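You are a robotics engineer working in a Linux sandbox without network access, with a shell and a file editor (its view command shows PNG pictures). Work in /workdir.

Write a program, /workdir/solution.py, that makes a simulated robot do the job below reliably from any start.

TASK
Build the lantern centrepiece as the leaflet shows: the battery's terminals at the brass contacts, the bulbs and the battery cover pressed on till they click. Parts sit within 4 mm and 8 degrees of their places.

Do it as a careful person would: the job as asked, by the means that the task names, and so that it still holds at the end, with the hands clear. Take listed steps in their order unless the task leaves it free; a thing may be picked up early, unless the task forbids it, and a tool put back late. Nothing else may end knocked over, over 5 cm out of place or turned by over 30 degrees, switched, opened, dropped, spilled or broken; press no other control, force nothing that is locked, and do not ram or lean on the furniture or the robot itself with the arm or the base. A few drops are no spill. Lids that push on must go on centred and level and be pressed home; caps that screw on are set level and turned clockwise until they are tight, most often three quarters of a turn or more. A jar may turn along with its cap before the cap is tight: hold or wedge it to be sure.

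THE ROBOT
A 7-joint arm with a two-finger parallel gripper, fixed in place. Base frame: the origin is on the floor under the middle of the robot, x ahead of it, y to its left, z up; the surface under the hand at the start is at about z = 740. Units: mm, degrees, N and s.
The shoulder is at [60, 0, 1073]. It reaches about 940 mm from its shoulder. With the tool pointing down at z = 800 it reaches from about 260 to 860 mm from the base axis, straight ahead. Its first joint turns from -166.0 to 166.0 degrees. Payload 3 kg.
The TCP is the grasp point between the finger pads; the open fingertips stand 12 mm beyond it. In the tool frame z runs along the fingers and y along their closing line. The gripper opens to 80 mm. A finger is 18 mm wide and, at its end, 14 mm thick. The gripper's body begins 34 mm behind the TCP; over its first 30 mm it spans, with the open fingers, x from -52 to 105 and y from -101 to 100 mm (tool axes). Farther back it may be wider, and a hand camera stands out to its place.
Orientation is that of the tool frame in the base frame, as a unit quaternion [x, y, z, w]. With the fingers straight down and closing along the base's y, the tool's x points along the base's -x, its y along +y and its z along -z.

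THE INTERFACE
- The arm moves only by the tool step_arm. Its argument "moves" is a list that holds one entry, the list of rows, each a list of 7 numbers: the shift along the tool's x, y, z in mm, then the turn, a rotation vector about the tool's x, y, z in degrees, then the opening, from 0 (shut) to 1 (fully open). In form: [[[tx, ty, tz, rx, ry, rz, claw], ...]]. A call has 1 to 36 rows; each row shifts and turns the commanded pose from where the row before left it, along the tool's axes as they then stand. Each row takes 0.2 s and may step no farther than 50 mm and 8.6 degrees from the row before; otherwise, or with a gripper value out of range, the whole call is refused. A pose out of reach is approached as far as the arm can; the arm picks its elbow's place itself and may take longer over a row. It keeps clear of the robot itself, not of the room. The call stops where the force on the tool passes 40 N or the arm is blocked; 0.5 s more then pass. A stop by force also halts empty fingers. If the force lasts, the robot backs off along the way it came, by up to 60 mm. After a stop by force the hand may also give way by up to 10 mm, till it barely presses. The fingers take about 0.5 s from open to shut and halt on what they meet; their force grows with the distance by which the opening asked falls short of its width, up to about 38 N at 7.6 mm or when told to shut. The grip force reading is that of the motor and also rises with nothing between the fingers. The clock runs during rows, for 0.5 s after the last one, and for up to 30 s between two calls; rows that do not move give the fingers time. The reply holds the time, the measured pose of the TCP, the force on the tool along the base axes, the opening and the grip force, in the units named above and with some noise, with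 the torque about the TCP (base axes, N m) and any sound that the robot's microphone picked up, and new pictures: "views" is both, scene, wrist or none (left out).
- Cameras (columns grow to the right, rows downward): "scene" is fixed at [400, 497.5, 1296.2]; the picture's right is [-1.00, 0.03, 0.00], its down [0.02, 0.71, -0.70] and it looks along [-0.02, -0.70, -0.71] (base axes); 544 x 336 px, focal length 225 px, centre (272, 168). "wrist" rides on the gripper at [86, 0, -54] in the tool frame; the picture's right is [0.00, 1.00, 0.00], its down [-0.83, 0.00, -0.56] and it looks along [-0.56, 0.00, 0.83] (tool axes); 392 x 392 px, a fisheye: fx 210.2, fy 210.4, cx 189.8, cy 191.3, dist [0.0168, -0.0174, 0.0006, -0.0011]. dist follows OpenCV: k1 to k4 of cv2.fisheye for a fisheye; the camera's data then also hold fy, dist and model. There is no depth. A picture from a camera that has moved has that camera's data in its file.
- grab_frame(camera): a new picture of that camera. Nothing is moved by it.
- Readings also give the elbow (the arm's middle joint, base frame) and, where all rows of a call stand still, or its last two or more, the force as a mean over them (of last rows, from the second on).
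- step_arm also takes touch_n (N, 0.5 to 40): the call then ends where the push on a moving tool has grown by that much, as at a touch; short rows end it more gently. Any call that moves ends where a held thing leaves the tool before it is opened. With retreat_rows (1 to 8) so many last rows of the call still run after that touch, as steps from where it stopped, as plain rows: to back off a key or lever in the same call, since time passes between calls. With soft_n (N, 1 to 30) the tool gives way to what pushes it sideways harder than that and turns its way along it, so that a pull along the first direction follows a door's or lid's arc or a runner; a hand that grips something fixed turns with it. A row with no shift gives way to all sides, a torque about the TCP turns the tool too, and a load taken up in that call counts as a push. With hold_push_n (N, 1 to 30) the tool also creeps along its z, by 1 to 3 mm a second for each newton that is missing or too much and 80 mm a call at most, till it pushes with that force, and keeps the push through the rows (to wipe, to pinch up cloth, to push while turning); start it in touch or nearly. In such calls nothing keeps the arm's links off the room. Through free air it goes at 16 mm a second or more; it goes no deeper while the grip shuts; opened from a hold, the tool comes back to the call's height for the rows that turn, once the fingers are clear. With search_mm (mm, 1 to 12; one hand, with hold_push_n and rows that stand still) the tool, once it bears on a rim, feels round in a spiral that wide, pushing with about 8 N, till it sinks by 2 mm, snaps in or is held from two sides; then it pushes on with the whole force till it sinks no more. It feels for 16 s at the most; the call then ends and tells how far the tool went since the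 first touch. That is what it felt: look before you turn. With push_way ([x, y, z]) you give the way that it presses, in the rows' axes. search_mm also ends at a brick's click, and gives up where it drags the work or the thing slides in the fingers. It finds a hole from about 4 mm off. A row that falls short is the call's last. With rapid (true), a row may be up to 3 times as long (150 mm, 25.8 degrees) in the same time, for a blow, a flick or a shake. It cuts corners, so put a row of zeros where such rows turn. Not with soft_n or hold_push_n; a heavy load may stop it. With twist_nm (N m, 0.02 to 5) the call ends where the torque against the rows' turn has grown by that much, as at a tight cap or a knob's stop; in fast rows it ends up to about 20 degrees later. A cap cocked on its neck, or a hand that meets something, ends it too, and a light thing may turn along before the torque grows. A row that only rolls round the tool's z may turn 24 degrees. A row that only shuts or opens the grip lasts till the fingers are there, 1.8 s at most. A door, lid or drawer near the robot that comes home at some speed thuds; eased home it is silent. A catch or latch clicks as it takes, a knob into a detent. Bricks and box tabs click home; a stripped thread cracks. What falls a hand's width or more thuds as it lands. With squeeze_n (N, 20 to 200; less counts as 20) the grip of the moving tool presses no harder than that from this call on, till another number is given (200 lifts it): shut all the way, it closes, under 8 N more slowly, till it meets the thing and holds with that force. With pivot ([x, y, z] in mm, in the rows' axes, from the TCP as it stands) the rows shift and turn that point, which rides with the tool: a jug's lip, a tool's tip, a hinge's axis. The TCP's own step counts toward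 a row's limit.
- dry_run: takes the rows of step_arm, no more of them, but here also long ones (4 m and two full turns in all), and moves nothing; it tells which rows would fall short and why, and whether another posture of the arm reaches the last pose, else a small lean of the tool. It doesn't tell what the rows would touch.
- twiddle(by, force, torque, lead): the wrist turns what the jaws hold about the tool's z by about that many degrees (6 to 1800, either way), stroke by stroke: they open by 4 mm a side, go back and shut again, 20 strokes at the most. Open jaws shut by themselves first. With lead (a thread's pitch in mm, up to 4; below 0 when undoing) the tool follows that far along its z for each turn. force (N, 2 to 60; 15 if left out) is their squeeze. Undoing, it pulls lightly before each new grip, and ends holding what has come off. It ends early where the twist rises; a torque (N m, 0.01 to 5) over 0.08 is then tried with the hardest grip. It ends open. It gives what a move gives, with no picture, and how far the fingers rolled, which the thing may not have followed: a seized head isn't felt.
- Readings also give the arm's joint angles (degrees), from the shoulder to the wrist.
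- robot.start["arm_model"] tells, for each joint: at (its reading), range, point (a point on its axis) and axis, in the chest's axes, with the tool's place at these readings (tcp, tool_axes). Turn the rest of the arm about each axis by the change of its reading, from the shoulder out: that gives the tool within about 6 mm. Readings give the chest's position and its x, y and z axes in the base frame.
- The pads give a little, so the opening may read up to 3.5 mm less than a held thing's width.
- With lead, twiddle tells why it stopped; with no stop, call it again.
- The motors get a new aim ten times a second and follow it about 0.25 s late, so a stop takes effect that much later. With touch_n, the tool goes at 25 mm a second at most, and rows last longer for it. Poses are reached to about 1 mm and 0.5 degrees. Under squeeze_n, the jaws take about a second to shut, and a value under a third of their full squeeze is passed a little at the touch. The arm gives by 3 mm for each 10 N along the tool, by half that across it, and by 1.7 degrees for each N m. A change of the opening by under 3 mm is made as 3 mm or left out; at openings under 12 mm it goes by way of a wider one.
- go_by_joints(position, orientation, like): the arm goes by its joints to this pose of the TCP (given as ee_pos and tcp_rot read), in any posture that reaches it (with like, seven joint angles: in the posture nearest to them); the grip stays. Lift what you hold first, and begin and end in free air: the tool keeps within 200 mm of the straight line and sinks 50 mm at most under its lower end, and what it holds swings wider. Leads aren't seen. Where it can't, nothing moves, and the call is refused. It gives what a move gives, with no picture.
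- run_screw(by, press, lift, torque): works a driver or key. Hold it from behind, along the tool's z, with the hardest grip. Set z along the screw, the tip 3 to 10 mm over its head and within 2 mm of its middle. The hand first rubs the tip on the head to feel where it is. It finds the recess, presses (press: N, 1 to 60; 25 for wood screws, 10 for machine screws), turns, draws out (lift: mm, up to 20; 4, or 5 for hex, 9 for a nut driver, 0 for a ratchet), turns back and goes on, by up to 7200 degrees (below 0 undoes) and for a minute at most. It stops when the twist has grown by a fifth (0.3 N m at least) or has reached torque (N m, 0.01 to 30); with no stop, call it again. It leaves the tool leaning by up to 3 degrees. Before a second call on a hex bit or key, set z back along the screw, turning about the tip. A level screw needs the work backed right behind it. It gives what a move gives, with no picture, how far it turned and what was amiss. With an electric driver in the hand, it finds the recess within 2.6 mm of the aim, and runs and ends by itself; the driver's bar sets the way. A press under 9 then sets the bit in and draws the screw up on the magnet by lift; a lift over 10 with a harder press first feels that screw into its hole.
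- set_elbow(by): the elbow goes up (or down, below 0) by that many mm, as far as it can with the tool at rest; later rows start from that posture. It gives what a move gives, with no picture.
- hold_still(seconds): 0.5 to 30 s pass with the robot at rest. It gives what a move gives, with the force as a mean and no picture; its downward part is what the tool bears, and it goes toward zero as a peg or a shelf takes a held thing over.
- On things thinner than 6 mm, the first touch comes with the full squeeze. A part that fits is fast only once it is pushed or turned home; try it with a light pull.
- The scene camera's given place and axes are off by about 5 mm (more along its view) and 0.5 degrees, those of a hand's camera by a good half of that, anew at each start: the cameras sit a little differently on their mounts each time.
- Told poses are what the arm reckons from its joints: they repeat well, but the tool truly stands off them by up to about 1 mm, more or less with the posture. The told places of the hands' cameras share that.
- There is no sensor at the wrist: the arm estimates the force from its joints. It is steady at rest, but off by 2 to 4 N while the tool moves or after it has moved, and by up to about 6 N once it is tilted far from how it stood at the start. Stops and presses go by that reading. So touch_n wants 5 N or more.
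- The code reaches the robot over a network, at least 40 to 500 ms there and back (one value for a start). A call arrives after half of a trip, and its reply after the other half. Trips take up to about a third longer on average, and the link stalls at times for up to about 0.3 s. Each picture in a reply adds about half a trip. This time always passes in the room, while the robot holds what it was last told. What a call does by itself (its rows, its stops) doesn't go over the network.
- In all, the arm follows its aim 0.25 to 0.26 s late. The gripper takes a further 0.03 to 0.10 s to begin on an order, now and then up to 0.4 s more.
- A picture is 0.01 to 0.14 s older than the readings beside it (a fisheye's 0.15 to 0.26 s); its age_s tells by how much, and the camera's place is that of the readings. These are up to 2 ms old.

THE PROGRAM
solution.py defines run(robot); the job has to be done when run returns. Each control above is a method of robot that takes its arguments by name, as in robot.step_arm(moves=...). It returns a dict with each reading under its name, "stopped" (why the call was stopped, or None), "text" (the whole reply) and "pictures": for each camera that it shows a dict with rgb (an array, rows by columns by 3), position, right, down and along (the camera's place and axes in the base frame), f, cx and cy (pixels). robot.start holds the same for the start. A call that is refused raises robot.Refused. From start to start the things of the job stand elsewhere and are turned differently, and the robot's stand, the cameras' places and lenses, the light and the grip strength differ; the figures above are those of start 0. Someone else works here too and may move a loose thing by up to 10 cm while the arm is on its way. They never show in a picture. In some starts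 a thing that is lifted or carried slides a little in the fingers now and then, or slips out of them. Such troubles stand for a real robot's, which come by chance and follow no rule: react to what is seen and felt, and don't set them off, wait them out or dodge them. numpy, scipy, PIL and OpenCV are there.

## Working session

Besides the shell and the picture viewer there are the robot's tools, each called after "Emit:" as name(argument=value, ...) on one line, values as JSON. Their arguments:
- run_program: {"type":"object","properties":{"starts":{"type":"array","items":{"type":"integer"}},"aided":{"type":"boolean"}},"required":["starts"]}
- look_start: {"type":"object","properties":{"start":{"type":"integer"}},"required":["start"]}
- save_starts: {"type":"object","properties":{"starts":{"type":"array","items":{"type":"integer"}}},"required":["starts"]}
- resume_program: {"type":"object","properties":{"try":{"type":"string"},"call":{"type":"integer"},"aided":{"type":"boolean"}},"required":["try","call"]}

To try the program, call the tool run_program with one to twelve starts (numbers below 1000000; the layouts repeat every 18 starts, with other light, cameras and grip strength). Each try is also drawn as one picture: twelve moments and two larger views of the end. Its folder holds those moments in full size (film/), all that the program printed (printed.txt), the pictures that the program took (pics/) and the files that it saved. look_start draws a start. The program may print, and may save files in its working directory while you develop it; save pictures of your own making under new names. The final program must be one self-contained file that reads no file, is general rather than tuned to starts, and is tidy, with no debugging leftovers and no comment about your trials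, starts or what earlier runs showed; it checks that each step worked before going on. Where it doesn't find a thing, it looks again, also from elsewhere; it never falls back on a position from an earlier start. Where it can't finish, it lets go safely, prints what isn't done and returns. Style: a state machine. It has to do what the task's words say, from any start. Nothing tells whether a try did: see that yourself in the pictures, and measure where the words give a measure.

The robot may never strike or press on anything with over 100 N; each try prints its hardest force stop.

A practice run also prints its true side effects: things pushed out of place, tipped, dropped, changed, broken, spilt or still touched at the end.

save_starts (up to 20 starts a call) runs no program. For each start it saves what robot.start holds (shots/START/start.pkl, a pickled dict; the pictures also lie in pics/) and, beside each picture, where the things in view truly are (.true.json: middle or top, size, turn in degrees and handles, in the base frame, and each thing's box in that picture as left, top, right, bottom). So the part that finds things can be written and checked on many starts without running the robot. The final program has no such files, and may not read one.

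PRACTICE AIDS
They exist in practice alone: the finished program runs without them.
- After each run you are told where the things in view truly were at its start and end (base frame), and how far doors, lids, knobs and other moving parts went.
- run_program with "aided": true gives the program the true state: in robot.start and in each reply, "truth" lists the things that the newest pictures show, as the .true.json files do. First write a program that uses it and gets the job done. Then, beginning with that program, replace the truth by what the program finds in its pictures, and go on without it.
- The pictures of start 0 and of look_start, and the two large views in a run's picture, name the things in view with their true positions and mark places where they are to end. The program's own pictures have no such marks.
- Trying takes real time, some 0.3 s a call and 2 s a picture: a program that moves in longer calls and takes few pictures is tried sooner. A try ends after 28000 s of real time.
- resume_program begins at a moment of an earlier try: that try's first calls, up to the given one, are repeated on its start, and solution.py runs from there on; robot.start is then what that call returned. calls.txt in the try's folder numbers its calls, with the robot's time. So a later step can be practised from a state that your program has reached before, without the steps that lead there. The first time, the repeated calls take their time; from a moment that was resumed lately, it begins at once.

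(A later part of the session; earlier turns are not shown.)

```bash
cd /workdir && sed -n 140,620p solution.py
```

```text
def foot_shape():
    face = FOOT_TOP + 0.05, FOOT_TOP + 0.1
    holes = [Piece("hole", rod(6, *face, at=hole, sides=20)) for hole in HOLES]
    pocket = [Piece("hole", box((-x, x), (POCKET_Y - y, POCKET_Y + y), face), 4)
              for x, y in ((25.5, 14), (13, 25))]
    return [Piece("wood", box((-169.7, 169.7), (-57.35, 57.35), (0, FOOT_TOP)), 8)] + holes + pocket


def battery_shape():
    return [Piece("navy", box((-23.3, 20.5), (-12.55, 12.55), (0.3, 16)), creases=True),
            Piece("yellow", box((8.5, 20.8), (-12.8, 12.8), (16.05, 16.1)))]


def cover_shape():
    return [Piece("black", box((-29.8, 29.8), (-28.8, 28.8), (3.5, 6.5)), 3),
            Piece("black", box((-15.5, 15.5), (-6.55, 6.55), (6.5, 20.1)), creases=True)]


def stem_shape(top):
    return [Piece("brass", rod(5.75, 0.3, top - 11.6, sides=20)),
            Piece("brass", rod(13.6, top - 11.6, top - 0.3), creases=True),
            Piece("black", rod(3.8, top - 0.3, top + PIN - 0.5, sides=12))]


def bulb_shape():
    dome = [(6.05, 16.3)] + [(6.05 * np.cos(a), 23 + 5.6 * np.sin(a)) for a in np.radians([0, 25, 50, 72])]
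    return [Piece("white", rod(7.85, 0.3, 16.3, sides=24)), Piece("cream", lathe(*dome, sides=16), 1.5),
            Piece("hole", rod(4.1, 0.2, 0.25, sides=16), 1.5)]


def lantern_shape(colour):
    arc = np.radians(np.linspace(-66, 66, 11))
    globe = lathe(*zip(27.2 * np.cos(arc), 23.5 + 23.15 * np.sin(arc) / np.sin(arc[-1])), sides=24)
    return [Piece(colour, globe, 5)] + [Piece("hole", rod(9, z, z + 0.05, sides=20)) for z in (0.25, 46.7)]


SHAPES = {
    "foot": foot_shape(), "battery": battery_shape(), "cover": cover_shape(), "bulb": bulb_shape(),
    **{kind: stem_shape(top) for kind, top in HEAD_TOP.items()},
    **{kind: lantern_shape(kind.split()[0]) for kind in LANTERNS},
    "holder": [Piece("black", box((-120, 120), (-25, 25), (0, 20)), 8)],
    "leaflet": [Piece("paper", box((-210, 210), (0, 190), (0,)) + box((-210, 210), (153, 190), (265,)), 12)],
}

MOUNT = shift(86.2, 0, -53.4) @ turn(y=-34.22) @ turn(z=90)


@lru_cache(maxsize=None)
def fingertips(gap):
    """The black tips, without the outline of their soft pads."""
    pieces = []
    for side in (-1, 1):
        y = side * (gap / 2 + np.array([0, 3.2, 8.9]))
        pieces += [Piece("black", box((-10, 9.2), y[[0, 2]], (-5.45, 8.4)), 1.2),
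                   Piece(None, box((-10.2, 9.3), y[:2] - [0.1 * side, 0], (-5.6, 8.5)), 10)]
    return pieces


@lru_cache(maxsize=None)
def hand_shape(gap):
    """The hand as its own camera sees it."""
    pieces = [Piece("hand", box((-40, 22), (-400, 400), (-90, -33)), 50)]
    for side in (-1, 1):
        y = side * (gap / 2 + np.array([0, 14, 10, 27]))
        pieces += [Piece("hand", box((-9, 9), y[:2], (-6, 9.6)), 10),
                   Piece("hand", box((-9, 9), y[[2, 1]], (-5,)) + box((-9, 9), y[2:], (-24, -34)), 10)]
    return pieces


def extent(shape):
    corners = np.vstack([piece.corners for piece in shape])
    return corners.min(0), corners.max(0)


MIDDLE = {kind: np.mean(extent(shape), axis=0) for kind, shape in SHAPES.items()}


@dataclass(eq=False)
class Thing:
    """Something in the room; a stray one has fallen somewhere, and its pose is known only roughly."""
    kind: str
    pose: np.ndarray
    stray: bool = False

    @property
    def shape(self):
        return SHAPES[self.kind]

    @property
    def centre(self):
        return apply(self.pose, MIDDLE[self.kind])


def floor_under(points, foot):
    """The height of the foot's top or of the table, whichever is under each point."""
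    local = apply(inv(foot.pose), points)[..., :2]
    return foot.pose[2, 3] + FOOT_TOP * (abs(local) < extent(foot.shape)[1][:2] - 3).all(-1)


# ---------------------------------------------------------------- pictures

@dataclass
class Optics:
    """How the hand camera sits on the tool, and its focal length as a share of the told one."""
    mount: np.ndarray
    zoom: float = 1.0


class View:
    """One picture of the hand camera, with the poses of the tool and of what it held."""

    def __init__(self, picture, gap, optics, held=None):
        self.image = np.asarray(picture["rgb"], np.float32)
        self.told_focal = np.array([picture["f"], picture["fy"]])
        self.middle = np.array([picture["cx"], picture["cy"]])
        self.dist = picture["dist"]
        told = shift(*picture["position"])
        axes = np.array([picture["right"], picture["down"], picture["along"]]).T
        told[:3, :3] = Rotation.from_matrix(axes).as_matrix()
        self.tool = told @ inv(MOUNT)
        self.gap, self.optics = gap, optics
        self.held = held and Thing(held.kind, self.tool @ held.pose)

    @property
    def focal(self):
        return self.optics.zoom * self.told_focal

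    @property
    def mount(self):
        return self.optics.mount

    @property
    def camera(self):
        return self.tool @ self.mount

    def pixels(self, points):
        """Where points, given in the camera's frame, fall in the picture."""
        radial = np.maximum(norm(points[..., :2], axis=-1), 1e-9)
        theta = np.arctan2(radial, points[..., 2])
        bent = theta * np.polyval([*self.dist[::-1], 1], np.minimum(theta, 1.3) ** 2)
        return self.middle + self.focal * points[..., :2] * (bent / radial)[..., None]

    def rays(self, pixels):
        """The directions, in the camera's frame, that these pixels look along."""
        flat = (np.asarray(pixels, float) - self.middle) / self.focal
        theta = bent = norm(flat, axis=-1, keepdims=True)
        for _ in range(3):
            theta = bent / np.polyval([*self.dist[::-1], 1], theta ** 2)
        return np.concatenate([unit(flat) * np.sin(theta), np.cos(theta)], axis=-1)

    def on_level(self, pixels, z):
        """Where the rays of these pixels meet the level z."""
        eye, rays = self.camera[:3, 3], self.rays(pixels) @ self.camera[:3, :3].T
        return eye + rays * (z - eye[2]) / np.minimum(rays[..., 2:], -0.02)

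    def shows(self, points, hand_hides=True):
        """Which points of the camera's frame are in the picture and clear of the hand."""
        pixels = self.pixels(points)
        shown = ((pixels > 4) & (pixels < np.array(self.image.shape[1::-1]) - 5)).all(1)
        shown &= norm(pixels - self.middle, axis=1) < 1.02 * self.focal[0]
        if hand_hides:
            beyond = apply(self.mount, 1000 * unit(points))
            for piece in hand_shape(round(self.gap)):
                shown &= ~piece.hides(self.mount[:3, 3], beyond, 1.0)
        return shown

    def edge_offsets(self, pixels, normals, contrast, reach):
        """How far along its normal the nearest clear edge lies from each pixel, and its strength."""
        steps = np.arange(-reach - 1.5, reach + 1.51, 0.25)
        sideways = normals[:, ::-1] * [1, -1]
        profile = 0
        for side in (-0.8, 0, 0.8):
            at = ((pixels + side * sideways)[:, None] + normals[:, None] * steps[:, None]).astype(np.float32)
            profile = profile + cv2.remap(self.image, at[..., 0], at[..., 1], cv2.INTER_CUBIC) / 3
        slope, steps = (profile[:, :-6] - profile[:, 6:]) / 1.5, steps[3:-3]
        strength = np.where(contrast.any(1)[:, None], (slope * contrast[:, None]).sum(2), norm(slope, axis=2) / 1.7)
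        before, here, after = strength[:, :-2], strength[:, 1:-1], strength[:, 2:]
        peaks = np.where((here >= before) & (here > after), here, 0)
        best = (peaks * np.exp(-(steps[1:-1] / reach) ** 2)).argmax(1)
        before, here, after, peak = (a[np.arange(len(best)), best] for a in (before, here, after, peaks))
        fine = 0.5 * (before - after) / np.minimum(before - 2 * here + after, -1e-6)
        return steps[best + 1] + 0.25 * np.clip(fine, -1, 1), peak


# Weights of red, green and blue by which a colour stands out; other colours take any edge.
CONTRAST = {"wood": (0.8, 0, -0.8), "hole": (-0.5, -0.4, -0.1), "black": (-0.33, -0.33, -0.33),
            "red": (0.7, -0.4, -0.3), "yellow": (0.4, 0.4, -0.8), "paper": (0.5, 0.3, 0.2)}
# Pixels; far more than one edge point's scatter, since neighbours err alike.
EDGE_NOISE = 1.8


class Sighting:
    """A shape in one view; placing(x) is its pose in the camera's frame for the unknowns x."""

    def __init__(self, view, shape, placing, others=(), hand_hides=True):
        self.view, self.shape, self.placing = view, shape, placing
        self.others, self.hand_hides = others, hand_hides

    def pixels(self, x, points):
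        return self.view.pixels(apply(self.placing(x), points))

    def measure(self, x, reach):
        pose = self.placing(x)
        eye = inv(pose)[:3, 3]
        found = []
        for piece in (piece for piece in self.shape if piece.colour):
            points, tangents, crease = piece.outline(eye)
            keep = np.ones(len(points), bool)
            for other in self.shape:
                if other is not piece:
                    keep &= ~other.hides(eye, points)
            contrast = np.outer(~crease, CONTRAST.get(piece.colour, (0, 0, 0)))
            found.append(np.hstack([points, tangents, contrast])[keep])
        found = np.vstack(found)
        seen = apply(pose, found[:, :3])
        keep = self.view.shows(seen, self.hand_hides)
        keep &= ~hidden(self.view.camera[:3, 3], apply(self.view.camera, seen), self.others)
        self.points, tangents, contrast = np.hsplit(found[keep], 3)
        self.found = self.normals = np.zeros((0, 2))
        self.strength = np.zeros(0)
        if keep.any():
            pixels = self.pixels(x, self.points)
            along = unit(self.pixels(x, self.points + 0.1 * tangents) - pixels)
            self.normals = along[:, ::-1] * [1, -1]
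            offsets, self.strength = self.view.edge_offsets(pixels, self.normals, contrast, reach)
            self.found = pixels + self.normals * offsets[:, None]
        self.clear = self.strength > 2.0

    def errors(self, x):
        return ((self.pixels(x, self.points) - self.found) * self.normals).sum(1)[self.clear]


class ZoomedSighting(Sighting):
    """A sighting whose last unknown is the error of the focal length, in per cent."""

    def pixels(self, x, points):
        return self.view.middle + (1 + x[-1] / 100) * (super().pixels(x, points) - self.view.middle)


def support(sightings, x):
    """The share of the shapes' visible edges that the pictures show in their places."""
    agreement = 0.0
    for sighting in sightings:
        sighting.measure(x, 3)
        agreement += np.exp(-sighting.errors(x) ** 2) @ np.minimum(sighting.strength[sighting.clear] / 6, 1)
    return agreement / max(sum(len(sighting.points) for sighting in sightings), 20)


def hidden(eye, points, things, margin=1.5):
    """Which points are covered by any of the things, as seen from the eye; the foot's holes are open."""
    covered = np.zeros(len(points), bool)
    for thing in things:
        back = inv(thing.pose)
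        local_eye, local = apply(back, eye), apply(back, points)
        rays = unit(local - local_eye)
        behind = np.zeros(len(points), bool)
        for piece in thing.shape:
            close = norm(np.cross(rays, piece.centre - local_eye), axis=1) < piece.radius + margin
            if close.any() and piece.colour != "hole":
                behind[close] |= piece.hides(local_eye, local[close], margin)
            elif close.any() and thing.kind == "foot":
                behind[close] &= ~piece.hides(local_eye, local[close], 0)
        covered |= behind
    return covered


def fit(sightings, spread, reaches):
    """The unknowns that lay the shapes on the pictures' edges; `spread` is how far they may be from zero."""
    spread = np.maximum(spread, 1e-4)
    x = np.zeros(len(spread))

    def errors(at):
        return np.concatenate([[]] + [sighting.errors(at) for sighting in sightings])

    for reach in reaches:
        for sighting in sightings:
            sighting.measure(x, reach)
        error = errors(x)
        slopes = np.stack([errors(x + step) - error for step in 0.01 * np.eye(len(x))], 1) / 0.01
        step = np.zeros(len(x))
        for scale in reach * np.array([0.8, 0.5, 0.3, 0.25, 0.25]):
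            weighted = slopes.T / (1 + ((error + slopes @ step) / scale) ** 2) / EDGE_NOISE ** 2
            step = -np.linalg.solve(weighted @ slopes + np.diag(spread ** -2), weighted @ error + x / spread ** 2)
        x = x + step
    return x


def locate(thing, views, spread, others=(), reaches=(4, 2.5, 1.5), pivot=None, riders=()):
    """The thing's pose refined in these views, and its support in each. Riders move along with it."""
    pivot = thing.centre if pivot is None else pivot
    group = [thing, *riders]

    def sighting(view, member):
        back = inv(view.camera)
        covers = [other for other in {*others, *group, view.held} if other and other is not member]
        return Sighting(view, member.shape, lambda x: back @ nudged(member.pose, x, pivot), covers)

    rows = [[sighting(view, member) for member in group] for view in views]
    x = fit(sum(rows, []), spread, reaches)
    return nudged(thing.pose, x, pivot), np.array([support(row, x) for row in rows])


def edges_in_sight(thing, view, others):
    sighting = Sighting(view, thing.shape, lambda x: inv(view.camera) @ thing.pose, others)
    sighting.measure(None, 1)
    return len(sighting.points)


def locate_in_hand(held, view):
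    """Like locate, for one view of a thing whose pose is given in the tool's frame."""
    back = inv(view.mount)
    sightings = [Sighting(view, held.shape, lambda x: back @ nudged(held.pose, x, np.zeros(3)))]
    x = fit(sightings, (0.7, 0.3, 0.8, 0.3, 0.5, 0.3), (3, 2, 1.5))
    return nudged(held.pose, x, np.zeros(3)), support(sightings, x)


def sagged_in_hand(held, view, share):
    """A lower pose between the pads that has clearly more support than `share`, or None."""
    downhill = unit(view.tool[2, :3] * [-1, 0, -1])
    if angle(downhill, -view.mount[:3, 3]) < 25:
        return None
    found = [locate_in_hand(Thing(held.kind, shift(*by * downhill) @ held.pose), view) for by in range(2, 15, 2)]
    pose, better = max(found, key=lambda entry: entry[1])
    return pose if better > max(share + 0.12, 0.45) else None


def calibrate(foot, views):
    """The camera's mount and zoom and the foot's pose, from the fingertips and the foot seen from all sides."""
    def of_foot(view):
        return ZoomedSighting(view, foot.shape, lambda x: inv(view.tool @ nudged(MOUNT, x)) @ nudged(foot.pose, x[6:]))

    feet = [of_foot(view) for view in views]
    tips = [ZoomedSighting(view, fingertips(round(view.gap)), lambda x: inv(nudged(MOUNT, x)), hand_hides=False)
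            for view in views]
    x = fit(feet + tips, (8, 8, 8, 0.8, 0.8, 0.8, 12, 12, 5, 0, 0, 8, 2), (12, 8, 5, 3, 2, 1.5, 1.5))
    return nudged(MOUNT, x), 1 + x[-1] / 100, nudged(foot.pose, x[6:]), support(feet, x)


# ---------------------------------------------------------------- finding things

TRUSTED = 0.31
# The kinds that a patch of these colours may be.
FAMILIES = [
    (("red",), ("red lantern",)),
    (("yellow",), ("yellow lantern",)),
    (("brass",), tuple(HEAD_TOP)),
    (("navy", "yellow"), ("battery",)),
    (("white",), ("white lantern",)),
    (("white", "cream"), ("bulb",)),
    (("black",), ("cover", "holder")),
    (("wood",), ("foot",)),
]


def grounded(kind, pose):
    """The pose shifted so that the thing's middle is over the origin and its lowest point on z = 0."""
    lowest_z = min(apply(pose, piece.corners)[:, 2].min() for piece in SHAPES[kind])
    return shift(*-apply(pose, MIDDLE[kind])[:2], -lowest_z) @ pose


@lru_cache(maxsize=None)
def resting_poses(kind):
    """The ways in which a kind may rest with its middle over the origin, upright first: (pose, does its turn show)."""
    if kind in HEAD_TOP:
        tipped = [turn(y=90 - np.degrees(np.arctan(8 / (HEAD_TOP[kind] - 12))))]
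    elif kind in LANTERNS:
        tipped = [turn(y=90)]
    else:
        tipped = {"bulb": [turn(y=93)], "cover": [turn(x=180), turn(x=149)],
                  "battery": [turn(x=180), turn(x=90), turn(x=-90), turn(y=-90), turn(y=90)]}.get(kind, [])
    return [(shift(*-MIDDLE[kind][:2]), kind in ANGULAR)] + [(grounded(kind, pose), True) for pose in tipped]


@lru_cache(maxsize=None)
def any_poses(kind):
    """Poses of a kind around the origin that come near every way in which it may be turned."""
    poses = []
    for lean in range(0, 91 if kind in LANTERNS else 181, 30):
        rolls = range(0, 180 if kind == "cover" else 360, 30) if kind in ANGULAR and lean % 180 else [0]
        yaws = range(0, 360, 30) if kind in ANGULAR or lean % 180 else [0]
        poses += [turn(z=yaw) @ turn(y=lean) @ turn(z=roll) for yaw, roll in product(yaws, rolls)]
    return [pose @ shift(*-skin(kind).mean(0)) for pose in poses]


def table_colour(views):
    """The colour of the bare table: the commonest grey among the lighter pixels that look down."""
    samples = []
    for view in views:
        grid = np.array(list(product(range(60, 330, 6), range(40, 230, 6))))
        samples.append(view.image[grid[:, 1], grid[:, 0]])
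    samples = np.vstack(samples)
    grey = samples[np.ptp(samples, axis=1) < 0.22 * samples.mean(1)]
    light = grey[grey.mean(1) > 0.65 * np.percentile(grey.mean(1), 85)]
    return np.median(light, axis=0)


def filled(mask):
    outlines, _ = cv2.findContours(mask.astype(np.uint8), cv2.RETR_EXTERNAL, cv2.CHAIN_APPROX_SIMPLE)
    return cv2.drawContours(np.zeros(mask.shape, np.uint8), outlines, -1, 1, cv2.FILLED) > 0


def grown(mask, pixels):
    return cv2.dilate(mask.astype(np.uint8), np.ones((2 * pixels + 1,) * 2, np.uint8)) > 0


class Overview:
    """A picture from well above the table, sorted into colours."""

    def __init__(self, view, white, table, foot=None):
        self.view, self.table = view, table
        self.back, self.eye = inv(view.camera), view.camera[:3, 3]
        self.size = view.image.shape[:2]
        pixels = np.mgrid[:self.size[0], :self.size[1]][::-1].transpose(1, 2, 0)
        rays = view.rays(pixels[::2, ::2])
        shown = view.shows(1000 * rays.reshape(-1, 3)).reshape(rays.shape[:2])
        shown &= rays @ view.camera[2, :3] < -0.45
        self.shown = ~grown(cv2.resize((~shown).astype(np.uint8), self.size[::-1]), 2)
        if view.held:
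            self.shown &= ~grown(self.paint(view.held), 6)
        self.colours = self.sort_colours(cv2.GaussianBlur(view.image, (0, 0), 0.7) / white)
        if foot:
            self.colours["brass"] &= ~(self.colours["wood"] & grown(self.paint(foot), 2))

    def sort_colours(self, image):
        r, g, b = (image + 0.05).transpose(2, 0, 1)
        warm, red, light = (r - b) / (r + b), (r - g) / (r + g), image.mean(2)
        plain = self.shown & (abs(warm) < 0.035)
        dither = np.where(np.indices(self.size).sum(0) % 2, 255, 0)
        levels = np.where(plain, np.clip(150 * light, 1, 254), dither).astype(np.uint8)

        def against_table(span):
            window = 2 * int(span * self.view.focal[0] / (self.eye[2] - self.table) / 2) + 1
            return 150 * light / np.clip(cv2.medianBlur(levels, min(window, 151)), 40, 200)

        near, wide = against_table(55), against_table(130)
        clipped = self.view.image[..., 0] > 248
        return {
            "red": (red > 0.28) & (warm > 0.3),
            "wood": (warm > 0.1) & ((red > 0.3 * warm) | clipped) & (red < 0.33),
            "yellow": (warm > 0.2) & (red < 0.3 * warm + 0.01) & (wide > 0.45),
            "brass": ((warm > 0.16) | clipped & (warm > 0.04)) & (red < 0.4 * warm + 0.02),
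            "cream": (warm > 0.045) & (warm < 0.22) & (near > 0.85) & (wide > 0.7),
            "white": (abs(warm) < 0.1) & (wide > 0.8) & ((near > 1.1) | (wide > 1.2) | (warm > 0.025) & (near > 0.9)),
            "navy": filled(~grown(~grown((warm < -0.035) & (wide < 0.95), 2), 2)),
            "black": (wide < 0.62) & (warm > -0.08) & (warm < 0.17),
            "hole": wide < 0.8,
            "light": light > 0.75,
            "table": plain & (light > 0.45) & (near > 0.8) & (near < 1.15),
            "paper": (light > 1.17) | (warm > 0.03) & (light > 0.85),
        }

    def paint(self, thing):
        """For each pixel, the number (from 1) of the thing's piece that it would show."""
        canvas = np.zeros(self.size, np.uint8)
        pose = self.back @ thing.pose
        eye = inv(pose)[:3, 3]
        for number, piece in enumerate(thing.shape, 1):
            if number > 1 and thing.shape[0].hides(eye, piece.centre[None])[0]:
                continue
            points = apply(pose, piece.points if piece.radius > 60 else piece.corners)
            points = points[points[:, 2] > 0]
            if len(points):
                outline = cv2.convexHull((8 * self.view.pixels(points)).round().astype(np.int32))
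                cv2.fillConvexPoly(canvas, outline, number, shift=3)
        return canvas

    def shows_table_at(self, spot):
        column, row = self.view.pixels(apply(self.back, [*spot[:2], self.table])).round().astype(int)
        near = np.s_[max(row - 15, 0):max(row + 15, 0), max(column - 15, 0):max(column + 15, 0)]
        return (self.shown[near] & self.colours["light"][near]).sum() > 400

    def open_to_view(self, things):
        covered = np.zeros(self.size, bool)
        for thing in things:
            covered |= self.paint(thing) > 0
        return self.shown & ~grown(covered, 1)

    def sees(self, thing, others=()):
        """Whether nearly all of the thing is in the picture, near enough and not covered."""
```

```bash
cd /workdir && sed -n 620,1080p solution.py
```

```text
        """Whether nearly all of the thing is in the picture, near enough and not covered."""
        corners = apply(thing.pose, np.vstack([piece.corners[::3 if len(piece.corners) > 8 else 1]
                                               for piece in thing.shape]))
        columns, rows = self.view.pixels(apply(self.back, corners)).round().astype(int).T
        inside = self.shown[np.clip(rows, 0, self.size[0] - 1), np.clip(columns, 0, self.size[1] - 1)]
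        if inside.mean() < 0.85 or norm(thing.centre - self.eye) > 520:
            return False
        return (inside & ~hidden(self.eye, corners + 2 * UP, others, 0)).mean() > 0.8

    def likeness(self, thing, free):
        """How well the colours inside the thing's outline are its own, and those around it are not."""
        canvas = self.paint(thing)
        inside = np.flatnonzero((canvas > 0) & free)
        around = np.flatnonzero(grown(canvas, 3) & ~grown(canvas, 1) & free)
        if not len(inside) or not len(around):
            return 0.0
        own = [self.colours[piece.colour] for piece in thing.shape]
        right = sum(mask.flat[inside[canvas.flat[inside] == number]].sum() for number, mask in enumerate(own, 1))
        return right / len(inside) * (1 - own[0].flat[around].mean())

    def laid_over(self, thing, free, patch):
        """The thing shifted on the table till its middle in the picture is that of the patch."""
        for _ in range(2):
            where = np.flatnonzero(self.paint(thing))
            where = where[free.flat[where]]
            if len(where):
                middles = [np.mean(np.unravel_index(p, self.size), axis=1)[::-1] for p in (where, patch)]
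                spots = self.view.on_level(middles, thing.centre[2])
                thing.pose = shift(*(spots[1] - spots[0])) @ thing.pose
        return thing

    def explanations(self, patch, kinds, free):
        """Things that would look like this patch of pixels."""
        pixels = np.transpose(np.unravel_index(patch, self.size))[:, ::-1]
        for kind in kinds:
            for pose, turn_shows in resting_poses(kind):
                spot = self.view.on_level(pixels.mean(0), self.table + apply(pose, MIDDLE[kind])[2])
                place = shift(spot[0], spot[1], self.table)
                if not 0.45 < len(patch) / max(np.count_nonzero(self.paint(Thing(kind, place @ pose))), 1) < 1.9:
                    continue
                yaws = [0]
                if turn_shows:
                    outline = self.view.on_level(pixels, spot[2])[:, :2].astype(np.float32)
                    yaws = cv2.minAreaRect(outline)[2] + np.arange(0, 360, 90 if kind in ("foot", "holder") else 30)
                guesses = [self.laid_over(Thing(kind, place @ turn(z=yaw) @ pose), free, patch) for yaw in yaws]
                rough = [self.likeness(guess, free) for guess in guesses]
                for k in np.argsort(rough)[::-1][:4 if kind == "cover" else 2]:
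                    if rough[k] > max(0.25, max(rough) - 0.1):
                        yield guesses[k]

    def leaflet_guesses(self):
        """Leaflets that stand on a long straight border of a big pale patch, facing the robot."""
        mask = ~grown(~grown(self.colours["paper"] & self.shown, 2), 4)
        outlines, _ = cv2.findContours(grown(mask, 2).astype(np.uint8), cv2.RETR_EXTERNAL, cv2.CHAIN_APPROX_NONE)
        for outline in outlines:
            if cv2.contourArea(outline) > 2500:
                spots = self.view.on_level(outline[:, 0], self.table)[:, :2].astype(np.float32)
                corners = cv2.approxPolyDP(cv2.convexHull(spots, clockwise=True), 8, True)[:, 0]
                for left, right in zip(np.roll(corners, -1, axis=0), corners):
                    yaw = heading(right - left)
                    if 130 < norm(right - left) < 460 and angle(turn(z=yaw)[:2, 1], left + right) < 55:
                        for end, side in ((left, 1), (right, -1)):
                            yield Thing("leaflet", shift(*end, self.table) @ turn(z=yaw) @ shift(x=210 * side))

    def patches(self, colours, free):
        """The connected patches of these colours, as masks."""
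        mask = np.any([self.colours[colour] for colour in colours], axis=0) & free
        mask = filled(~grown(~grown(mask, 1), 1)) & free
        _, labels, stats, _ = cv2.connectedComponentsWithStats(mask.astype(np.uint8))
        return [labels == label for label in 1 + np.flatnonzero(stats[1:, cv2.CC_STAT_AREA] > 25)]

    def guesses(self, known, wanted):
        """Things of the wanted kinds, resting on the table, that may explain what the known ones leave over."""
        free = self.open_to_view(known)
        for colours, kinds in FAMILIES:
            for patch in self.patches(colours, free):
                rim = grown(patch, 5) & ~grown(patch, 2) & free
                if rim.any() and self.colours["table"][rim].mean() > 0.4:
                    yield from self.explanations(np.flatnonzero(patch), [k for k in kinds if k in wanted], free)

    def stray_rays(self, kind, known):
        """Directions from the eye to unexplained patches, even on the foot, of the kind's colour and about its size."""
        colours = next(colours for colours, kinds in FAMILIES if kind in kinds)
        free = self.open_to_view([thing for thing in known if thing.kind not in ("foot", "battery")])
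        for patch in self.patches(colours, free):
            spot = self.view.on_level(np.argwhere(patch).mean(0)[::-1], self.table + 20)
            if 0.25 < patch.sum() / max(np.count_nonzero(self.paint(Thing(kind, shift(*spot - MIDDLE[kind])))), 1) < 3:
                yield unit(spot - self.eye)


def alike(a, b, within=3):
    """Whether two guesses are the same thing in the same pose."""
    if a.kind != b.kind or norm(a.centre - b.centre) > within:
        return False
    along, up = (a.pose[:3, axis] @ b.pose[:3, axis] for axis in (0, 2))
    if a.kind in ANGULAR:
        return min(up, abs(along) if a.kind in ("holder", "cover") else along) > 0.94
    return (abs(up) if a.kind in LANTERNS else up) > 0.94


def overlap(a, b):
    """Whether two things would stand inside each other."""
    def reaches_into(one, other):
        points = apply(inv(other.pose) @ one.pose, [piece.centre for piece in one.shape])
        return any(((points @ piece.planes[:, :3].T + piece.planes[:, 3]).max(1) < 3).any() for piece in other.shape)
    return reaches_into(a, b) or reaches_into(b, a)


def borne_out(thing, overviews, others, spread):
    """The thing's pose refined in these pictures, and how well the best three bear it out."""
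    pose, shares = locate(thing, [overview.view for overview in overviews], spread, others)
    scores = shares * [overview.likeness(Thing(thing.kind, pose), overview.shown) for overview in overviews]
    return pose, np.sort(scores)[-3:].prod() ** (1 / min(len(scores), 3))


def trust(thing, overviews, others):
    """Refines the thing's place in the pictures that show it, and tells how well two or more bear it out."""
    overviews = [overview for overview in overviews if overview.sees(thing, others)]
    overviews = sorted(overviews, key=lambda overview: norm(overview.eye - thing.centre))[:6]
    looks = np.array([overview.likeness(thing, overview.shown) for overview in overviews])
    clearest = np.argsort(-looks)[:4]
    if len(overviews) < 2 or np.median(looks[clearest]) < 0.12:
        return 0.0
    spread = (12, 12, 8 if thing.kind == "foot" else 1, 0, 0, 30)
    pose, score = borne_out(thing, [overviews[k] for k in clearest], others, spread)
    thing.pose = slid(thing.pose, pose)
    return score


def find_things(overviews, known, wanted):
    """As many of the wanted things (a count for each kind) as the pictures show, the surest first."""
    found, wanted = [], Counter(wanted)
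    for _ in range(2):
        guesses = []
        for overview in overviews:
            for guess in overview.guesses(known + found, +wanted):
                if not any(alike(guess, other) for other in guesses):
                    guesses.append(guess)
        scores = [trust(guess, overviews, known + found) for guess in guesses]
        for k in np.argsort(scores)[::-1]:
            guess = guesses[k]
            if scores[k] > TRUSTED and wanted[guess.kind] > 0 and not any(overlap(guess, t) for t in known + found):
                found.append(guess)
                wanted[guess.kind] -= 1
        if not +wanted:
            break
    return found


def stray_spots(kind, overviews, known):
    """Places where the rays to unexplained patches of this kind meet, the best attested first."""
    rays = [(overview.eye, ray) for overview in overviews for ray in overview.stray_rays(kind, known)]
    spots = np.zeros((0, 3))
    for (eye, ray), (other_eye, other_ray) in combinations(rays, 2):
        along = np.linalg.lstsq(np.c_[ray, -other_ray], other_eye - eye, rcond=None)[0]
        ends = eye + along[0] * ray, other_eye + along[1] * other_ray
        if angle(ray, other_ray) > 12 and norm(ends[0] - ends[1]) < 8 and -5 < ends[0][2] - overviews[0].table < 150:
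            spots = np.vstack([spots, np.mean(ends, axis=0)])
    while len(spots):
        apart = norm(spots[:, None] - spots, axis=2)
        thickest = apart[(apart < 12).sum(1).argmax()]
        yield spots[thickest < 12].mean(0)
        spots = spots[thickest > 30]


def find_stray(kind, spot, overviews, known, foot):
    """A thing of this kind that lies near the spot at any height and lean, or None."""
    def merit(entry):
        """Poses that neither float nor sink in are preferred."""
        points = apply(entry[0], skin(kind))
        return entry[1] * (1 if -4 < (points[:, 2] - floor_under(points, foot)).min() < 6 else 0.6)

    if len(overviews) < 2:
        return None
    spot = next((better for better in stray_spots(kind, overviews, known) if norm(better - spot) < 25), spot)
    guesses = [Thing(kind, shift(*spot) @ pose) for pose in any_poses(kind)]
    guesses.sort(key=lambda guess: -sum(overview.likeness(guess, overview.shown) for overview in overviews))
    for count in (30, 6):
        found = [borne_out(guess, overviews, known, (8, 8, 8, 25, 25, 25)) for guess in guesses[:count]]
        found.sort(key=merit, reverse=True)
        guesses = [Thing(kind, pose, stray=True) for pose, _ in found]
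    return guesses[0] if found[0][1] > 0.8 * TRUSTED else None


def find_leaflet(overviews):
    """The leaflet whose sheet is pale, with bare table around it, in all the pictures; or None."""
    def score(leaflet):
        inside = around = 0
        for overview in overviews:
            sheet = overview.paint(leaflet) > 0
            pale = overview.colours["paper"]
            inside += (2 * pale[sheet & overview.shown] - 1.0).sum()
            around += pale[grown(sheet, 10) & ~grown(sheet, 2) & overview.shown].sum()
        return inside - 2 * around

    guesses = [guess for overview in overviews for guess in overview.leaflet_guesses()]
    leaflet = max(guesses, key=score, default=None)
    if leaflet is None or score(leaflet) < 2000:
        return None
    views = [overview.view for overview in overviews if overview.paint(leaflet).any()]
    leaflet.pose, _ = locate(leaflet, views, (35, 35, 1, 0, 0, 10), reaches=(10, 6, 4, 2))
    return leaflet


# ---------------------------------------------------------------- the arm

class Trouble(Exception):
    """A move did not go as planned."""


class Kinematics:
    """The arm's joints and the tool's pose, for many poses at once."""

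    def __init__(self, start):
        model = start["arm_model"]
        chest = shift(*start["chest position"])
        chest[:3, :3] = np.transpose(start["chest axes"])
        self.rest = np.array(model["at"])
        self.low, self.high = np.transpose(model["range"])
        self.points = apply(chest, model["point"])
        self.axes = unit(np.array(model["axis"]) @ chest[:3, :3].T)
        tool = shift(*model["tcp"])
        tool[:3, :3] = Rotation.from_matrix(np.transpose(model["tool_axes"])).as_matrix()
        self.tool = chest @ tool
        self.shoulder = self.points[0]

    def forward(self, joints):
        """The tool's poses, and a point on each joint's axis and that axis."""
        chain, points, axes = np.tile(np.eye(4), (len(joints), 1, 1)), [], []
        for point, axis, change in zip(self.points, self.axes, np.radians(joints - self.rest).T):
            points.append(chain[:, :3, :3] @ point + chain[:, :3, 3])
            axes.append(chain[:, :3, :3] @ axis)
            cross = np.cross(np.eye(3), axis)
            change = change[:, None, None]
            chain[:, :3, :3] = chain[:, :3, :3] @ (
                np.eye(3) + np.sin(change) * cross + (1 - np.cos(change)) * (cross @ cross))
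            chain[:, :3, 3] = points[-1] - chain[:, :3, :3] @ point
        return chain @ self.tool, np.stack(points, 1), np.stack(axes, 1)

    def inverse(self, tools, like=None):
        """Joints for these poses with the elbow up, and which of the poses they reach with room to spare."""
        if like is None:
            bearing = heading((tools[:, :3, 3] - self.shoulder).T)
            joints = np.tile([0, 25, 0, 115, 0, 40, 0.0], (len(tools), 1))
            joints[:, 0] = bearing
            joints[:, 6] = (bearing + 90 - heading(tools[:, :3, 1].T) + 225) % 360 - 225
        else:
            joints = np.broadcast_to(like, (len(tools), 7)).astype(float)
        for round_ in range(40):
            reached, points, axes = self.forward(joints)
            spin = Rotation.from_matrix(tools[:, :3, :3] @ reached[:, :3, :3].transpose(0, 2, 1)).as_rotvec()
            error = np.hstack([(tools - reached)[:, :3, 3] / 300, spin])[..., None]
            slopes = np.dstack([np.cross(axes, reached[:, None, :3, 3] - points) / 300, axes])
            ease = 0.5 * (np.maximum(self.low + 20 - joints, 0) - np.maximum(joints - self.high + 20, 0))
            ease[:, 2] -= 0.15 * joints[:, 2]
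            ease = np.radians(ease)[..., None] * (round_ < 30)
            across = slopes.transpose(0, 2, 1)
            step = (ease + slopes @ np.linalg.solve(across @ slopes + 1e-3 * np.eye(6), error - across @ ease))[..., 0]
            step *= 0.3 / np.maximum(abs(step).max(1, keepdims=True), 0.3)
            joints = np.clip(joints + np.degrees(step), self.low + 6, self.high - 6)
        return joints, (norm(error[..., 0], axis=1) < 0.002) & (joints[:, 3] > 33)

    def around_shoulder(self, bearing, radius, z):
        return shift(*self.shoulder[:2], z) @ turn(z=bearing) @ shift(radius)

    def polar(self, point):
        offset = (point[:2] - self.shoulder[:2])
        return heading(offset), norm(offset)


class Arm:
    """The robot's controls in terms of poses."""

    def __init__(self, robot):
        self.robot = robot
        self.opening, self.clicks = 1.0, 0
        self.read(robot.start)

    def read(self, reply):
        self.pose = shift(*reply["ee_pos"])
        self.pose[:3, :3] = Rotation.from_quat(reply["tcp_rot"]).as_matrix()
        self.joints, self.gap = np.array(reply["joint angles"]), reply["finger_gap"]
        self.force = np.array(reply["wrist_force"])
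        self.stopped = reply.get("stopped")
        sounds = [line for line in reply.get("text", "").splitlines() if line.startswith("heard")]
        self.clicks += any("snap" in line or "click" in line for line in sounds)

    def step(self, rows, **options):
        rows = [[float(value) for value in row] + [self.opening] for row in rows]
        for first in range(0, len(rows), 36):
            self.read(self.robot.step_arm(moves=[rows[first:first + 36]], views="none", **options))
            if self.stopped:
                break

    def slide(self, goal, pace=25, **options):
        """Moves the tool straight to the goal, by `pace` mm a row; tells whether nothing stopped it."""
        way = goal[:3, 3] - self.pose[:3, 3]
        spin = difference(np.eye(4), inv(self.pose) @ goal)[3:]
        count = max(1, int(np.ceil(max(norm(way) / pace, norm(spin) / 6))))
        self.step([[*(way @ (self.pose @ turn(*spin * k / count))[:3, :3] / count), *spin / count]
                   for k in range(count)], **options)
        return not self.stopped

    def sink(self, by):
        """Lowers the commanded pose, however far the tool has given way from it."""
        self.step([[*-by / 2 * self.pose[2, :3], 0, 0, 0]] * 2)

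    def swing(self, goal, joints):
        """Goes to the goal by the joints, into this posture; tells whether the robot took the order."""
        try:
            self.read(self.robot.go_by_joints(position=goal[:3, 3].tolist(), like=joints.tolist(),
                                              orientation=Rotation.from_matrix(goal[:3, :3]).as_quat().tolist()))
        except self.robot.Refused:
            return False
        return True

    def jaws(self, gap, **options):
        self.opening = float(np.clip(gap / 80, 0, 1))
        self.step(np.zeros((2, 6)), **options)

    def picture(self):
        self.read(self.robot.hold_still(seconds=0.5))
        return self.robot.grab_frame(camera="wrist")["pictures"]["wrist"]


# ---------------------------------------------------------------- grips and free space

GATE = 112
TIP_ROOM = 1.8
TIP_CORNERS = np.array(box((-9, 9), (0,), (-6, 12)), float)


def tip_depth(tool, up=UP):
    """How far the fingertips reach below the TCP."""
    return -(TIP_CORNERS @ tool[:3, :3].T @ up).min()


@dataclass
class Grip:
    """The tool's pose in a thing's frame, the width held, and how much it is disliked for taking and for fitting.

    The hand may come down `askew` by some degrees; closing, it turns the thing into the grip.
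    With `set_down`, the thing is to be let go on the table with the hand at that tilt.
    A `snug` grip leaves the fingers little play, so the hand goes its last way along them.
    """
    pose: np.ndarray
    width: float
    cost: float
    fitting_cost: float = 0.0
    askew: float = 0.0
    set_down: float = None
    snug: bool = False

    @property
    def opening(self):
        return self.width + 7 if self.snug else open_gap(self.width)

    def on(self, thing):
        return nudged(thing.pose, np.r_[0, 0, 0, 0, 0, self.askew], thing.centre) @ self.pose


def box_grips(floor, sides):
    """Grips on a flat thing from above, with the fingertips `floor` over its underside."""
    for (yaw, width, cost), half_turn, tilt in product(sides, (0, 180), (0, -10, 10, -20, 20, -30, 30, 40)):
        tool = hand(yaw + half_turn, tilt)
        tool = shift(z=floor + tip_depth(tool)) @ tool
        yield Grip(tool, width, cost + abs(tilt) / 5)
        for askew in (-30, -15, 15, 30) if tilt in (0, 20) else ():
            yield Grip(tool, width, cost + abs(tilt) / 5 + 15 + abs(askew) / 3, np.inf, askew)


def tipping_grips(thing, floor):
    """Grips on a battery or cover that is not level and face up; tilting the hand then tips it toward that."""
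    cover, face = thing.kind == "cover", thing.pose[:3, 2]
    widths, steepest = ((59.5, 57.5, 17), 80) if cover else ((47, 26, 16), 48)
    for axis, half_turn, tilt in product(range(3), (90, -90), (-28, -22, -10, 0, 20, 40)):
        slope, yaw = abs(thing.pose[2, axis]), heading(thing.pose[:3, axis]) + half_turn
        to_camera = hand(yaw)[:3, 0]
        righting = (heading([face[2], face @ to_camera]) + 140) % 360 - 140 if axis < 2 else 0
        spot, spare = thing.centre, 0
        if cover and righting > 60:
            spare = 55
            along_plate = np.cross(thing.pose[:3, axis], face)
            spot = apply(thing.pose, (0, 0, 5)) + 18 * np.sign(along_plate @ (to_camera + UP / 2)) * along_plate
        tool = shift(*spot) @ hand(yaw, tilt)
        tool[2, 3] = max(tool[2, 3], floor + TIP_ROOM + tip_depth(tool))
        set_down = np.clip(tilt + righting - spare, -28, steepest)
        lean_left = abs(tilt + righting - set_down)
        falls_back = lean_left > (79 if cover else 113 if abs(righting) > 135 else 48)
        cost = lean_left / 5 + 60 * falls_back + abs(tilt) / 10 + 30 * slope + (0, 4, 60)[axis]
        if slope < 0.5:
            yield Grip(inv(thing.pose) @ tool, widths[axis], cost, np.inf, set_down=set_down)


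def round_grips(thing, floor):
    """Grips across the axis of a stem, bulb or lantern, standing or lying."""
    stem, bulb = thing.kind in HEAD_TOP, thing.kind == "bulb"
    width = 27 if stem else 15.5 if bulb else 51

    def at_height(tool):
        return shift(z=HEAD_TOP[thing.kind] - 5 if stem else 1.8 + tip_depth(tool) if bulb else 23.5) @ tool

    def fitting_cost(tilt):
        """A raised camera does not see a stem's shank, and a hand from below cannot fit anything."""
        return np.inf if abs(tilt) > 95 else 10 if stem and tilt > 20 else 0

    if thing.pose[2, 2] > 0.8:
        for yaw, tilt in product(range(0, 360, 15), (0, 12, -12, 22, -22, 32, -32, 42, -42, 47, 52, -52)):
            tool = at_height(hand(yaw, tilt))
            yield Grip(tool, width, abs(tilt) / 6, fitting_cost(tilt))
            if abs(tilt) > 40 and not bulb:
                yield Grip(tool @ shift(z=-6), width, 8 + abs(tilt) / 6, np.inf)
        return
    upward = heading(thing.pose[2, :3])
    for half_turn, tilt in product((0, 180), (-45, -38, -53, -62, -75, -90, -110, -125, 60, 68, 78, 90, 110, 135)):
        tool = thing.pose @ at_height(hand(upward + half_turn, tilt))
        if tool[2, 2] < -0.4:
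            tool[2, 3] = max(tool[2, 3], floor + TIP_ROOM + tip_depth(tool))
            cost = abs(tilt + 45) / 6 if tilt < 0 else tilt / 12
            yield Grip(inv(thing.pose) @ tool, width, cost, fitting_cost(tilt))
            for askew in (-25, 25) * bulb:
                yield Grip(inv(thing.pose) @ tool, width, cost + 20, np.inf, askew)
    if bulb:
        for half_turn, tilt in product((90, -90), (0, -15, -28, 15, 30, 45)):
            tool = shift(*thing.centre) @ hand(heading(thing.pose[:3, 2]) + half_turn, tilt)
            tool[2, 3] = floor + TIP_ROOM + tip_depth(tool)
            yield Grip(inv(thing.pose) @ tool, 28, 6 + abs(tilt) / 10, np.inf)


def reaching_grips(thing, floor):
    """Grips on a far lantern with one finger behind it and one before it, as deep as the table allows."""
    for aside, side, lean in product(range(-21, 22, 3), (-1, 1), range(30, 38)):
        tool = shift(*thing.centre) @ hand(heading(thing.centre) + aside + 90 * side) @ turn(x=side * lean)
        short = (floor + TIP_ROOM - lowest(tool[None], finger_boxes(50, 56))[0]) / -tool[2, 2]
        yield Grip(inv(thing.pose) @ tool @ shift(z=-short), 50, 4 * short - 30, np.inf, snug=True)


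def grips(thing, floor):
    if thing.kind in LANTERNS and norm(thing.centre[:2]) > 850:
        return [*round_grips(thing, floor), *reaching_grips(thing, floor)]
    if thing.kind not in ANGULAR:
        return list(round_grips(thing, floor))
    if thing.pose[2, 2] < 0.985:
        return list(tipping_grips(thing, floor))
    if thing.kind == "battery":
        return list(box_grips(5, [(0, 26, 0), (90, 47, 3)]))
    return list(box_grips(8.3, [(0, 13.5, 0), (90, 31.5, 3)]))


@lru_cache(maxsize=None)
def skin(kind):
    """Points spread over the surface of a kind."""
    spacing = {"leaflet": 14, "foot": 9, "holder": 9}.get(kind, 5)
    points = []
    for piece in SHAPES[kind]:
        for triangle in piece.corners[ConvexHull(piece.corners).simplices]:
            count = int(1.5 * np.ptp(triangle, axis=0).max() / spacing) + 1
            points += [np.array([i, j, count - i - j]) / count @ triangle
                       for i in range(count + 1) for j in range(count + 1 - i)]
    points = np.array(points)
    points = points[np.argsort(-norm(points - MIDDLE[kind], axis=1))]
```

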